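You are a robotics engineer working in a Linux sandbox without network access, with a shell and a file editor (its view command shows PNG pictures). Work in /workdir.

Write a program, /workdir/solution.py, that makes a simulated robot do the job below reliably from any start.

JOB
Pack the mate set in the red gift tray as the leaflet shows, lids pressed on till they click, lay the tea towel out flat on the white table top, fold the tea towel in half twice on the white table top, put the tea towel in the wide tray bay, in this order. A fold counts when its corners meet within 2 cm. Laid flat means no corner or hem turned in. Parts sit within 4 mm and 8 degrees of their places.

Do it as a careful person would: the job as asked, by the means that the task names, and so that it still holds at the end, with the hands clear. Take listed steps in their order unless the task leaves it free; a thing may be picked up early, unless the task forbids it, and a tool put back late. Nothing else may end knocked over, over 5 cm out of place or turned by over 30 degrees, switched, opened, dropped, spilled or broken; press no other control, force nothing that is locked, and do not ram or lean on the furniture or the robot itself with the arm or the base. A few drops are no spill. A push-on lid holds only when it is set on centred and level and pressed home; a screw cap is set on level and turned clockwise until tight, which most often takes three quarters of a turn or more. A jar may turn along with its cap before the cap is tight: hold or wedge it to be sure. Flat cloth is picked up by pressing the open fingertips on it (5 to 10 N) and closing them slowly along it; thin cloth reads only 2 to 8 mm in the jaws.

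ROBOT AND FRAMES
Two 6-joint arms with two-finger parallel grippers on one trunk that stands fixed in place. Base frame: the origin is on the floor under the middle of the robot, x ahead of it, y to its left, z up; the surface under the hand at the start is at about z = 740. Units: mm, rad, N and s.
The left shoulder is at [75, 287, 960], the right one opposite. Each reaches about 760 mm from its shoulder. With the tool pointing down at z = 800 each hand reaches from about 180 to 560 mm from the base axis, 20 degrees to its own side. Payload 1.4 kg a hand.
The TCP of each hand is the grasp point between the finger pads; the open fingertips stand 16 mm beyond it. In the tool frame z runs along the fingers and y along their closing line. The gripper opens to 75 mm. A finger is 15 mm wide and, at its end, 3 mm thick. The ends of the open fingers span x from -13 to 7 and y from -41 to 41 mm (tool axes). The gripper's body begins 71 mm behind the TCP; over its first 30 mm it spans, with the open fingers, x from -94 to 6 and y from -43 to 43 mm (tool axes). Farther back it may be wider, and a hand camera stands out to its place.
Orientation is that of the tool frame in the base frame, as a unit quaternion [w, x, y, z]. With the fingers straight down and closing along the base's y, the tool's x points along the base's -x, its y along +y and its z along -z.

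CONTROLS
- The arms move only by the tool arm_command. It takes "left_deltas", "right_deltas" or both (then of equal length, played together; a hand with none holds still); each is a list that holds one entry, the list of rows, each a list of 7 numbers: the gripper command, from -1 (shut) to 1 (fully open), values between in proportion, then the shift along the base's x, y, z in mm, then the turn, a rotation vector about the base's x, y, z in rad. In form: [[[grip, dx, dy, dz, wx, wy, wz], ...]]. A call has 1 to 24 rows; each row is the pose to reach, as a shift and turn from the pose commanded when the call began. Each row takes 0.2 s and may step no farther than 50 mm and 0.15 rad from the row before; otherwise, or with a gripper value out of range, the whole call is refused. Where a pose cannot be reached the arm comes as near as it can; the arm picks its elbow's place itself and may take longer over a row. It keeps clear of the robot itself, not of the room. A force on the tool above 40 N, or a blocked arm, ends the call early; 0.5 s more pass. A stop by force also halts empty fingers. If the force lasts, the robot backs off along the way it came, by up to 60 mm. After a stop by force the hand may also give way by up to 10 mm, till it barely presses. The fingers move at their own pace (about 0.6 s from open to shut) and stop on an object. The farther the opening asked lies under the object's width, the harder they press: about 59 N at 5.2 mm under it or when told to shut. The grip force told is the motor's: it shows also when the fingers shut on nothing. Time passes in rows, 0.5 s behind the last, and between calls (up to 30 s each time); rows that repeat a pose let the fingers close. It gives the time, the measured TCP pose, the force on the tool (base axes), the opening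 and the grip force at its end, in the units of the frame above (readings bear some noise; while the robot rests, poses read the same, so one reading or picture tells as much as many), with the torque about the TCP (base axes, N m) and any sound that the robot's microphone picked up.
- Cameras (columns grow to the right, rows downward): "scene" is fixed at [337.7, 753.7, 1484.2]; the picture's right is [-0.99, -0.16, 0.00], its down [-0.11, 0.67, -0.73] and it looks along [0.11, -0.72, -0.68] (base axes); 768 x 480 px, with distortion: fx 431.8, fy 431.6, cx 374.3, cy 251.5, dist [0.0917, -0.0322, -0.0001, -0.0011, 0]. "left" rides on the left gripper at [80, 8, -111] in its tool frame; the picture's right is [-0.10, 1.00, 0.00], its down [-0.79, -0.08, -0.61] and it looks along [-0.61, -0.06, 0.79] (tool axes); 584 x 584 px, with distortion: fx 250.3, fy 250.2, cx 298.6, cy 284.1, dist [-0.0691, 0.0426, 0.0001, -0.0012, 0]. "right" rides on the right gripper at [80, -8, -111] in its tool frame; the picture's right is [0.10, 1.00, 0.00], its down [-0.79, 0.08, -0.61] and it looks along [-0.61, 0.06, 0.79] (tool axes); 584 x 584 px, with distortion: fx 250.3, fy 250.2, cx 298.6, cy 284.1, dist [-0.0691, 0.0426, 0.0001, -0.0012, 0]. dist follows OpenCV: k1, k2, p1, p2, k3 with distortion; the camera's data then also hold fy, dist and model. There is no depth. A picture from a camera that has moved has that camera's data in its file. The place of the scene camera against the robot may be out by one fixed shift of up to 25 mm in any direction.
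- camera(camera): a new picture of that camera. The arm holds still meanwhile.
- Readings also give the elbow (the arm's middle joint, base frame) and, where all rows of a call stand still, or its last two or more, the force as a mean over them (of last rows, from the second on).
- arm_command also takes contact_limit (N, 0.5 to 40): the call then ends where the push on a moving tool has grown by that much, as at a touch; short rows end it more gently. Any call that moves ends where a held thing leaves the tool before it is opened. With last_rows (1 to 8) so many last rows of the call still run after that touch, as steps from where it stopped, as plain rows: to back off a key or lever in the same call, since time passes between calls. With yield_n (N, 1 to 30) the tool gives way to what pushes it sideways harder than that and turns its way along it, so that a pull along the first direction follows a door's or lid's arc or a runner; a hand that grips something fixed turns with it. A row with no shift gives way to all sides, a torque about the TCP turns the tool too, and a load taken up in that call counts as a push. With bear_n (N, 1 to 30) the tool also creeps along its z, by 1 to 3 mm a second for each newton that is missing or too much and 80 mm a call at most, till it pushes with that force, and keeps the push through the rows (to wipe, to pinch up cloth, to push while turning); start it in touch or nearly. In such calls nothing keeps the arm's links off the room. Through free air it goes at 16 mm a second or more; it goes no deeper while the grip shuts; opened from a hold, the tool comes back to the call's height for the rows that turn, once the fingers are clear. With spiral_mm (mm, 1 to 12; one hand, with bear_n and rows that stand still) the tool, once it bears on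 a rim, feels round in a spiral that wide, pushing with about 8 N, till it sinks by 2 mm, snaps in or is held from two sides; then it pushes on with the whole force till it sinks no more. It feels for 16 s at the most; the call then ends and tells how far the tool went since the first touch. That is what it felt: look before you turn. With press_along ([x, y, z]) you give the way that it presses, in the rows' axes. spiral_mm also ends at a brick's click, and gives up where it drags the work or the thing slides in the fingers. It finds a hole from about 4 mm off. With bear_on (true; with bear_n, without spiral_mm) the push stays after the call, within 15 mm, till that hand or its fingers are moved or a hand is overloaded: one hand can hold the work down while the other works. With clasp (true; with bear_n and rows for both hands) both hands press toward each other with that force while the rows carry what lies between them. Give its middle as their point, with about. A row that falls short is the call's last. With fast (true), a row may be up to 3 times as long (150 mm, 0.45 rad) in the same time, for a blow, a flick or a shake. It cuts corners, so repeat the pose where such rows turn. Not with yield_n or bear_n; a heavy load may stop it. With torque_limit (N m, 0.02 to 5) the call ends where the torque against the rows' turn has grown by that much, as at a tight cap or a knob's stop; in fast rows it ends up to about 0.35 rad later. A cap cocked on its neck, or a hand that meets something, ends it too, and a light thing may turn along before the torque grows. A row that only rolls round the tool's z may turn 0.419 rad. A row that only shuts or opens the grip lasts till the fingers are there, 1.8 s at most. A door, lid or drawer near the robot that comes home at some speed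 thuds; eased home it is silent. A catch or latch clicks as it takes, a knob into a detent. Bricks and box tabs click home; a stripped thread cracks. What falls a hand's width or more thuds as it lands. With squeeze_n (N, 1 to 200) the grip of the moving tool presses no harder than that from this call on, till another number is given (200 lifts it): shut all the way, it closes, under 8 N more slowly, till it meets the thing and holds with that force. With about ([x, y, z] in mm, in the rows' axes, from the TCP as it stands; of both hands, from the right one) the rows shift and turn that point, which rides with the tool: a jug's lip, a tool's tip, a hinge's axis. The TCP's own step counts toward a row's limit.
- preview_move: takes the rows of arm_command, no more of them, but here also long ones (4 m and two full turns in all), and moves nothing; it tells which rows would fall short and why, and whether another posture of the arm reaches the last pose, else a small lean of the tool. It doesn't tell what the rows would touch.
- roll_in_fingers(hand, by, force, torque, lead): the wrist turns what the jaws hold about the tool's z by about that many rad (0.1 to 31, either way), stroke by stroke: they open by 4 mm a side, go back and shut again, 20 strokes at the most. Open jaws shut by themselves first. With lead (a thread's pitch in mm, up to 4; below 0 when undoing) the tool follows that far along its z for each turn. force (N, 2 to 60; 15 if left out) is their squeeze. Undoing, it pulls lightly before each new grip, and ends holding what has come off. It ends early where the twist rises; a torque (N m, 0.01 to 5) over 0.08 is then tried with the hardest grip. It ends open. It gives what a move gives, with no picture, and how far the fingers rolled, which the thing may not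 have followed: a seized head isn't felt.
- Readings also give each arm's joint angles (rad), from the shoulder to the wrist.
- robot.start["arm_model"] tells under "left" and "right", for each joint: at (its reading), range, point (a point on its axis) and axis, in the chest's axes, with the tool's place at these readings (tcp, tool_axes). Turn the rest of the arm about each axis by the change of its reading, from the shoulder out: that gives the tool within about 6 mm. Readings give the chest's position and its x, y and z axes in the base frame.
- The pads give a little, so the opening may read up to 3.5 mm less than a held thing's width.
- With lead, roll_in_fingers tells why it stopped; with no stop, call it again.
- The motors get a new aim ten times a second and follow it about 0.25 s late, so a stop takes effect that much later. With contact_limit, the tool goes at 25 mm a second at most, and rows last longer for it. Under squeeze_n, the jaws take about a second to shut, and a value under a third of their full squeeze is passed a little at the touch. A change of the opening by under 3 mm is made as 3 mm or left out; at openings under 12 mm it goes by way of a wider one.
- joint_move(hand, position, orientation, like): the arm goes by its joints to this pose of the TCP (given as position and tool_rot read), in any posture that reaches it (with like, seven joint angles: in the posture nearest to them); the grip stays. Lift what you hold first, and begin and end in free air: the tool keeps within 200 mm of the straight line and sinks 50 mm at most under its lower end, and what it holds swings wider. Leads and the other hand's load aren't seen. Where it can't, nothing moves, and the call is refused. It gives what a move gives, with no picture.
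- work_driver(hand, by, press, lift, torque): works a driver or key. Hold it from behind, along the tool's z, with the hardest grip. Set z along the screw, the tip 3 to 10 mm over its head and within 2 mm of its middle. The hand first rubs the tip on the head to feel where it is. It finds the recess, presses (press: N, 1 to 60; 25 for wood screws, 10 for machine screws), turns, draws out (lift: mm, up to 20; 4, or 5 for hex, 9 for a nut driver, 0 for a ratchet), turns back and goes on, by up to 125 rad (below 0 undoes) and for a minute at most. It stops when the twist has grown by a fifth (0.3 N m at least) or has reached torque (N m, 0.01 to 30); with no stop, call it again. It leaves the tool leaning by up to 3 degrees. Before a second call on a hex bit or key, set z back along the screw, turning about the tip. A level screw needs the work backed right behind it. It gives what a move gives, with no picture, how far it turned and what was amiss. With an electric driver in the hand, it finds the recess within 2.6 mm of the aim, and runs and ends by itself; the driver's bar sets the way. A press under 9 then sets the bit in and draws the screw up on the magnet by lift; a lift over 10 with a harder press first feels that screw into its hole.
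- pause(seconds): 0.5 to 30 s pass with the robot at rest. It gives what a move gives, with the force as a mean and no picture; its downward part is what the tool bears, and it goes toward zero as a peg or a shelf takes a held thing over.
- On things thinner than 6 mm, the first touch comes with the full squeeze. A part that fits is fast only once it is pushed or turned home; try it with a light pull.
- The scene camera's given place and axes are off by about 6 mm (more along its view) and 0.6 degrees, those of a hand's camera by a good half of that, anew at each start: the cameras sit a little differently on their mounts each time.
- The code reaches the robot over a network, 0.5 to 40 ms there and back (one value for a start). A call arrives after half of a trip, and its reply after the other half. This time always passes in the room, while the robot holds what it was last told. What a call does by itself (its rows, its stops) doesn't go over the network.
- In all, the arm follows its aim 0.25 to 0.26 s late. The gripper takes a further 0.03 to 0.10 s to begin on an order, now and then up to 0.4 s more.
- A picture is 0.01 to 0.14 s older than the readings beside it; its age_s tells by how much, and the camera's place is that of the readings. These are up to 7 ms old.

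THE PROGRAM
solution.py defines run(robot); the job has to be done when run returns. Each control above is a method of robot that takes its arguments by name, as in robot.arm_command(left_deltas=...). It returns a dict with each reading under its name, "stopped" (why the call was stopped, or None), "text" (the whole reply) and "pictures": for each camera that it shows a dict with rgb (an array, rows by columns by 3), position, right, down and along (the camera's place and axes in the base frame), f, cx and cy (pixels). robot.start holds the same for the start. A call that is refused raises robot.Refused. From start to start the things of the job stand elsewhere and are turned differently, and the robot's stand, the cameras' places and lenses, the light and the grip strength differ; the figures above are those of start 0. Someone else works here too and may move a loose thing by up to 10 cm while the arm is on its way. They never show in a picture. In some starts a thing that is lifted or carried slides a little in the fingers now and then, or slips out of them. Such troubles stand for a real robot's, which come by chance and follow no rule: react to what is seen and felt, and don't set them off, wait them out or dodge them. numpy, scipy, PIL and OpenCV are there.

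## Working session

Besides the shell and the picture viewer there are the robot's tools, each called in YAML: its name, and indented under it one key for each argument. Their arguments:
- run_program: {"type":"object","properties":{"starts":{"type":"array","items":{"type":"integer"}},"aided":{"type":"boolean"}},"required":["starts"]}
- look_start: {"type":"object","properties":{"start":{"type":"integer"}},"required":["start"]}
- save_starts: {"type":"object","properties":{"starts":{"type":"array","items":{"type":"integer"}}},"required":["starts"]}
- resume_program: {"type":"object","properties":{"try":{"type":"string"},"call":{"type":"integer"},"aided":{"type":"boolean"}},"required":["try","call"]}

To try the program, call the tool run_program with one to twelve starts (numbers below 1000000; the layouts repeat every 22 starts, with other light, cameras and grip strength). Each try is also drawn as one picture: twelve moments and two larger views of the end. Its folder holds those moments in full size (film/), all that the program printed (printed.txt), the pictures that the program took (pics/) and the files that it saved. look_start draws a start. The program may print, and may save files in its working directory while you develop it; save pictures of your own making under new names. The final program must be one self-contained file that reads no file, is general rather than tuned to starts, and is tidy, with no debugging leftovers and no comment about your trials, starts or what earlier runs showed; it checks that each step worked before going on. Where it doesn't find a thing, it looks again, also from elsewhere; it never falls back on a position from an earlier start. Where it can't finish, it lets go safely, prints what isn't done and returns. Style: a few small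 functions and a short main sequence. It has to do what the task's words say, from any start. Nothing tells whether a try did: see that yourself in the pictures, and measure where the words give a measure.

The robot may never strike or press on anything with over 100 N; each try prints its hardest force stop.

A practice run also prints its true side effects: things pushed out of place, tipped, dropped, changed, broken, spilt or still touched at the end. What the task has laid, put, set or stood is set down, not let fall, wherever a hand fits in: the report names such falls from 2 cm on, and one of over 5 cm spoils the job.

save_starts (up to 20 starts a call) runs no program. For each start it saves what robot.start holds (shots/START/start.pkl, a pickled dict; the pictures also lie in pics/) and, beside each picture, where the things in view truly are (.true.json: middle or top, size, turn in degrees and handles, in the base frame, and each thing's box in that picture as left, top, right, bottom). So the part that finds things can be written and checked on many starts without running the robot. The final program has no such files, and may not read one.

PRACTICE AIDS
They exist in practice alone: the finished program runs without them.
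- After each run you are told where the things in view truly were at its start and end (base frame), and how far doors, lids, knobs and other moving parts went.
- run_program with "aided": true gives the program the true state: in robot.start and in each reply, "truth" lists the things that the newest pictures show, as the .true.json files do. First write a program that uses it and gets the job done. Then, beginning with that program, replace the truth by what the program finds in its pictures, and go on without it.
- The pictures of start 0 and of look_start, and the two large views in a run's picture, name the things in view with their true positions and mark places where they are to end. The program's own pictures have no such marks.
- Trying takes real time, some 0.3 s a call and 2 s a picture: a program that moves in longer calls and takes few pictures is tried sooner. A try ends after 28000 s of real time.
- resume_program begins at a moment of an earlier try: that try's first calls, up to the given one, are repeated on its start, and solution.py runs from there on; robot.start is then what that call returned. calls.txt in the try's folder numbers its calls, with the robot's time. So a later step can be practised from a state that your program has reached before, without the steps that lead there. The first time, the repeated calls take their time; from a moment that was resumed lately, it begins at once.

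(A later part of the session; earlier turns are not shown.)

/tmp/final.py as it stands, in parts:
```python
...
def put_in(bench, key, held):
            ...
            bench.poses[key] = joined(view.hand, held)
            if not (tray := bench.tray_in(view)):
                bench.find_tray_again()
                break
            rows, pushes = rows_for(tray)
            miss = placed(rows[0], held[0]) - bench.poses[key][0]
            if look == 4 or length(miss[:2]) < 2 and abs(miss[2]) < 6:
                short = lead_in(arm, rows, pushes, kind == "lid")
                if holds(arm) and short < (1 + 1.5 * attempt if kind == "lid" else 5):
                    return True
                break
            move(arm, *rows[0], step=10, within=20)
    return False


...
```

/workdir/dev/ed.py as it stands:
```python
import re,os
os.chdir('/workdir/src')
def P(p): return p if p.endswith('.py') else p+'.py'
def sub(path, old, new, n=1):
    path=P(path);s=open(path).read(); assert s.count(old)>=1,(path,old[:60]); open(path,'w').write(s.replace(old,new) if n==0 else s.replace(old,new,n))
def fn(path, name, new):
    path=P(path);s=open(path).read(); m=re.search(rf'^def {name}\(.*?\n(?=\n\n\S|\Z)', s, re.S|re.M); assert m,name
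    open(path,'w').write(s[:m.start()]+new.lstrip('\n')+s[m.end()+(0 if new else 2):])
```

```bash
cd /workdir; cp final_1250.py solution.py; for f in runs/060_start*/log.txt; do echo "== $f"; grep -E "RESULT (lid|felt|NOT)|^short" $f | sed 's/RESULT //' | tail -n +4 | tr -s ' ' | cut -c1-130; done
```

```text
== runs/060_start112/log.txt
short -3.451531191236654
lid before green seen [ 6.6 -1.5 -3.3] tilt 19.8 share 0.55 true [ 0. 0. 44.] clicks 0
lid after green seen [ 0. -0.6 1. ] tilt 3.4 share 0.86 true [ 0. 0. 43.] clicks 1
short 2.3090788262771866
felt [ 1.3 -2.4 1.4]
short 1.4238412610767455
felt [ 1.5 -2.1 0.8]
lid before pink seen [-7.2 3.9 9.2] tilt 7.2 share 0.38 true [ 33. -58. -20.] clicks 1
lid after pink seen [-8.2 2.9 1.1] tilt 13.1 share 0.37 true [ 34. -58. -20.] clicks 1
lid before pink seen [-16.9 5.5 18.5] tilt 23.6 share 0.43 true [ 34. -58. -20.] clicks 1
lid after pink seen [-5.8 3.5 1.3] tilt 5.6 share 0.42 true [ 34. -58. -20.] clicks 1
NOT DONE the pink lid is not packed
short -1.8536136749563639
lid before orange seen [-12.9 0.5 25.2] tilt 14.0 share 0.48 true [ 0. 0. 44.] clicks 1
lid after orange seen [-13.2 1.6 22. ] tilt 13.7 share 0.53 true [ 0. 0. 43.] clicks 2
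== runs/060_start113/log.txt
short 0.10809679299006802
felt [ 0.9 0.2 -4.9]
lid before green seen [ 3.7 -2.2 -3. ] tilt 9.9 share 0.72 true [ 0. 0. 44.] clicks 0
lid after green seen [ 8. -2.7 -7.2] tilt 19.3 share 0.69 true [ 0. 0. 43.] clicks 1
short -2.3786395916140464
lid before pink seen [-3.1 3.1 7.2] tilt 5.0 share 0.72 true [-1. 0. 44.] clicks 1
lid after pink seen [-2. 2.7 4.3] tilt 2.5 share 0.67 true [ 0. 0. 43.] clicks 2
short 0.4333151744458519
felt [-1.8 0.8 -0.6]
lid before orange seen [-3. 1. 10.6] tilt 3.7 share 0.53 true [ 0. -1. 44.] clicks 2
lid after orange seen [-6.2 2.5 13.5] tilt 8.2 share 0.44 true [ 0. 0. 43.] clicks 3
== runs/060_start114/log.txt
short -0.05726117567428446
felt [ 0.1 -0.6 -0.7]
lid before green seen [1. 0.9 0.2] tilt 1.1 share 0.88 true [ 1. 0. 44.] clicks 0
lid after green seen [ 8.8 0.6 -10.4] tilt 16.6 share 0.72 true [ 0. 0. 43.] clicks 1
short -1.8237028323018194
lid before pink seen [-2.7 1.4 4.8] tilt 5.2 share 0.75 true [ 0. 0. 44.] clicks 1
lid after pink seen [-2.6 2.5 3.7] tilt 5.4 share 0.7 true [ 0. 0. 43.] clicks 2
short -0.6410083987258304
felt [ 0.1 -0.1 -1.5]
lid before orange seen [-8.4 -0.4 17.5] tilt 12.1 share 0.55 true [ 0. 0. 44.] clicks 2
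lid after orange seen [-3.3 0.3 6.6] tilt 4.7 share 0.56 true [ 0. 0. 43.] clicks 3
== runs/060_start117/log.txt
short -0.5295445025822119
felt [ 0.2 -0.6 -0.7]
lid before green seen [ 1.4 1.5 -0.7] tilt 2.2 share 0.81 true [ 0. 0. 44.] clicks 0
lid after green seen [ 7.1 -0.4 -4.9] tilt 15.1 share 0.58 true [ 0. 0. 43.] clicks 1
short -1.8662171190907202
lid before pink seen [-0.4 1.2 0.6] tilt 3.6 share 0.75 true [ 0. 0. 44.] clicks 1
lid after pink seen [-3.3 -1.1 3.8] tilt 2.2 share 0.7 true [ 0. 0. 43.] clicks 2
short -0.7352820183706399
felt [ 0.9 -0.3 -1.5]
lid before orange seen [0.8 0.7 2.3] tilt 1.1 share 0.59 true [ 0. -1. 44.] clicks 2
lid after orange seen [-15.8 -0.8 28.7] tilt 15.1 share 0.55 true [ 0. 0. 43.] clicks 3
== runs/060_start119/log.txt
short -3.9428281280760302
lid before green seen [ 1.4 -0.6 -4.3] tilt 2.2 share 0.73 true [-1. 0. 44.] clicks 0
lid after green seen [-2.1 -1.6 3.6] tilt 1.1 share 0.71 true [ 0. 0. 43.] clicks 1
short 3.8742528139496244
felt [-3.3 -1.4 2.4]
short -1.4806705757322334
lid before pink seen [-1.7 0.4 1.3] tilt 1.4 share 0.81 true [ 0. 0. 44.] clicks 1
lid after pink seen [-5.2 1.9 8. ] tilt 5.4 share 0.75 true [ 0. 0. 43.] clicks 2
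short -1.0054945993780393
felt [-0.3 -0.6 -1.3]
lid before orange seen [-9.8 0.3 20.6] tilt 11.7 share 0.5 true [ 0. 0. 44.] clicks 2
lid after orange seen [-7.4 1.3 14.1] tilt 8.6 share 0.56 true [ 0. 0. 43.] clicks 3
== runs/060_start121/log.txt
short -1.4559352069121587
lid before green seen [ 2. 0.2 -4.6] tilt 3.0 share 0.73 true [ 0. 0. 44.] clicks 0
lid after green seen [-5.3 -0.2 8. ] tilt 4.7 share 0.74 true [ 0. 0. 43.] clicks 1
short -2.898087409821983
lid before pink seen [ 1.4 0.9 -2.1] tilt 2.4 share 0.75 true [-1. 0. 44.] clicks 1
lid after pink seen [-5. 2.4 7.4] tilt 5.1 share 0.71 true [ 0. 0. 43.] clicks 2
short 2.231257379115391
felt [-0.7 -2.2 1.1]
short 2.1684151167893333
felt [-1.3 -0.5 1.3]
lid before orange seen [-4.1 2.7 6.2] tilt 6.3 share 0.59 true [-2. 1. 47.] clicks 2
lid after orange seen [-21.7 0.7 38.3] tilt 22.2 share 0.45 true [ 0. 0. 43.] clicks 3
== runs/060_start122/log.txt
short -2.4166839670324407
lid before green seen [ 2.4 0.5 -3.9] tilt 2.6 share 0.86 true [ 0. -1. 44.] clicks 0
lid after green seen [ 6.4 -2.3 -4.6] tilt 17.4 share 0.71 true [ 0. 0. 43.] clicks 1
short -2.6472313980541458
lid before pink seen [-1.8 2.7 4.8] tilt 2.5 share 0.72 true [ 0. 0. 44.] clicks 1
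lid after pink seen [-2.4 0.2 4. ] tilt 2.2 share 0.73 true [ 0. 0. 43.] clicks 2
short -1.0170419100884374
felt [-0.6 -1.6 -1.7]
lid before orange seen [-10.2 1.6 20.1] tilt 11.7 share 0.5 true [ 0. 0. 44.] clicks 2
lid after orange seen [-11.6 1.7 20.1] tilt 13.9 share 0.54 true [ 0. 0. 43.] clicks 3
== runs/060_start135/log.txt
short -5.8910078474898455
lid before green seen [-1.6 -0.1 2.2] tilt 0.9 share 0.48 true [ 0. 0. 44.] clicks 0
lid after green seen [-0.7 -1.7 2.7] tilt 1.6 share 0.75 true [ 0. 0. 43.] clicks 1
short -3.4486339753926814
lid before pink seen [-3.6 2.2 6.7] tilt 4.3 share 0.73 true [ 0. 0. 44.] clicks 1
lid after pink seen [-3.5 2.5 5.8] tilt 4.3 share 0.75 true [ 0. 0. 43.] clicks 2
short -0.9828734449689591
felt [-0.2 -0.5 -1.8]
lid before orange seen [-4.7 -0.1 10.9] tilt 6.9 share 0.59 true [ 0. 0. 44.] clicks 2
lid after orange seen [-7. 2.9 11. ] tilt 8.5 share 0.57 true [ 0. 0. 43.] clicks 3
== runs/060_start157/log.txt
short -1.5143788719686881
lid before green seen [ 7.4 -2.2 -2.4] tilt 17.3 share 0.67 true [ 0. -1. 44.] clicks 0
lid after green seen [ 4.3 -2.2 -2.6] tilt 8.6 share 0.58 true [ 0. 0. 43.] clicks 1
short -3.8673008502439643
lid before pink seen [ 1.2 -0.7 -0.4] tilt 3.7 share 0.75 true [ 0. 0. 44.] clicks 1
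lid after pink seen [-2.5 1.7 4.7] tilt 3.3 share 0.7 true [ 0. 0. 43.] clicks 2
short -1.7322170402038637
lid before orange seen [-2.9 1.4 9.1] tilt 4.8 share 0.58 true [ 0. 0. 44.] clicks 2
lid after orange seen [-7.6 1.9 16.1] tilt 11.1 share 0.62 true [ 0. 0. 43.] clicks 3
== runs/060_start91/log.txt
short -4.068204602335413
lid before green seen [ 2.6 -1.5 -1.6] tilt 7.8 share 0.72 true [ 0. 0. 44.] clicks 0
lid after green seen [ 1.9 -2.1 -0.2] tilt 6.1 share 0.83 true [ 0. 0. 43.] clicks 1
short -4.248757915098736
lid before pink seen [ 0.6 -1.9 -0.5] tilt 4.1 share 0.69 true [ 0. -1. 44.] clicks 1
lid after pink seen [-2.9 1.8 4.9] tilt 2.9 share 0.59 true [ 0. 0. 43.] clicks 2
short -0.9280490549274418
felt [ 0. 0.2 -1.5]
lid before orange seen [-7.4 1.4 15.5] tilt 9.2 share 0.59 true [ 0. 0. 44.] clicks 2
lid after orange seen [-6.8 1.6 12.1] tilt 8.2 share 0.55 true [ 0. 0. 43.] clicks 3
```

```bash
cd /workdir/dev; python3 - <<'E'
from ed import *
sub('pack','short < (1 + 1.5 * attempt if kind == "lid" else 5)','short < (attempt ** 2 / 8 if kind == "lid" else 5)')
E
cd /workdir; python3 final.py 3000; diff final_1250.py solution.py; python3 -c "
import runpy;g=runpy.run_path('/workdir/solution.py');print('loads', callable(g['run']))"; grep -n -iE "truth|say\(|TAG\[|#D|\bopen\(|trial|pickle|json" solution.py; python3 - <<'E'
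import numpy as np
from scipy.spatial.distance import pdist
C={112:[[427,-168,750],[425,-166,750],[440,-161,746],[426,-175,754]],115:[[437,-172,749],[436,-167,748],[436,-164,746],[433,-176,756]],116:[[427,-162,751],[431,-157,750],[430,-155,746],[419,-164,754]],117:[[438,-112,749],[426,-108,748],[429,-112,746],[421,-116,753]],118:[[424,-216,749],[419,-205,749],[418,-205,746],[419,-222,751]],119:[[448,-165,750],[448,-162,748],[447,-165,746],[430,-161,749]],120:[[434,-211,746],[417,-207,747],[435,-219,746],[422,-216,758]],121:[[426,-116,754],[409,-108,749],[431,-105,746],[419,-121,754]],123:[[422,-206,752],[442,-218,759],[445,-218,746],[424,-211,752]]}
print({k:round(float(pdist(np.array(v,float)).max()),1) for k,v in C.items()})
E
```

```text
undefined set()
unused {'run', '__init__', '_'}
unused attrs set()
1902 lines; longest [144, 145, 145, 147, 149, 152, 154, 159]
698c698
< PATIENCE = 1250.0  # seconds; after that a doubtful step is reported instead of being done again
---
> PATIENCE = 3000.0  # seconds; after that a doubtful step is reported instead of being done again
926c926
<                 if holds(arm) and short < (1 + 1.5 * attempt if kind == "lid" else 5):
---
>                 if holds(arm) and short < (attempt ** 2 / 8 if kind == "lid" else 5):
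loads True
{112: 21.4, 115: 15.9, 116: 16.3, 117: 17.9, 118: 17.7, 119: 18.5, 120: 21.7, 121: 22.4, 123: 26.6}
```

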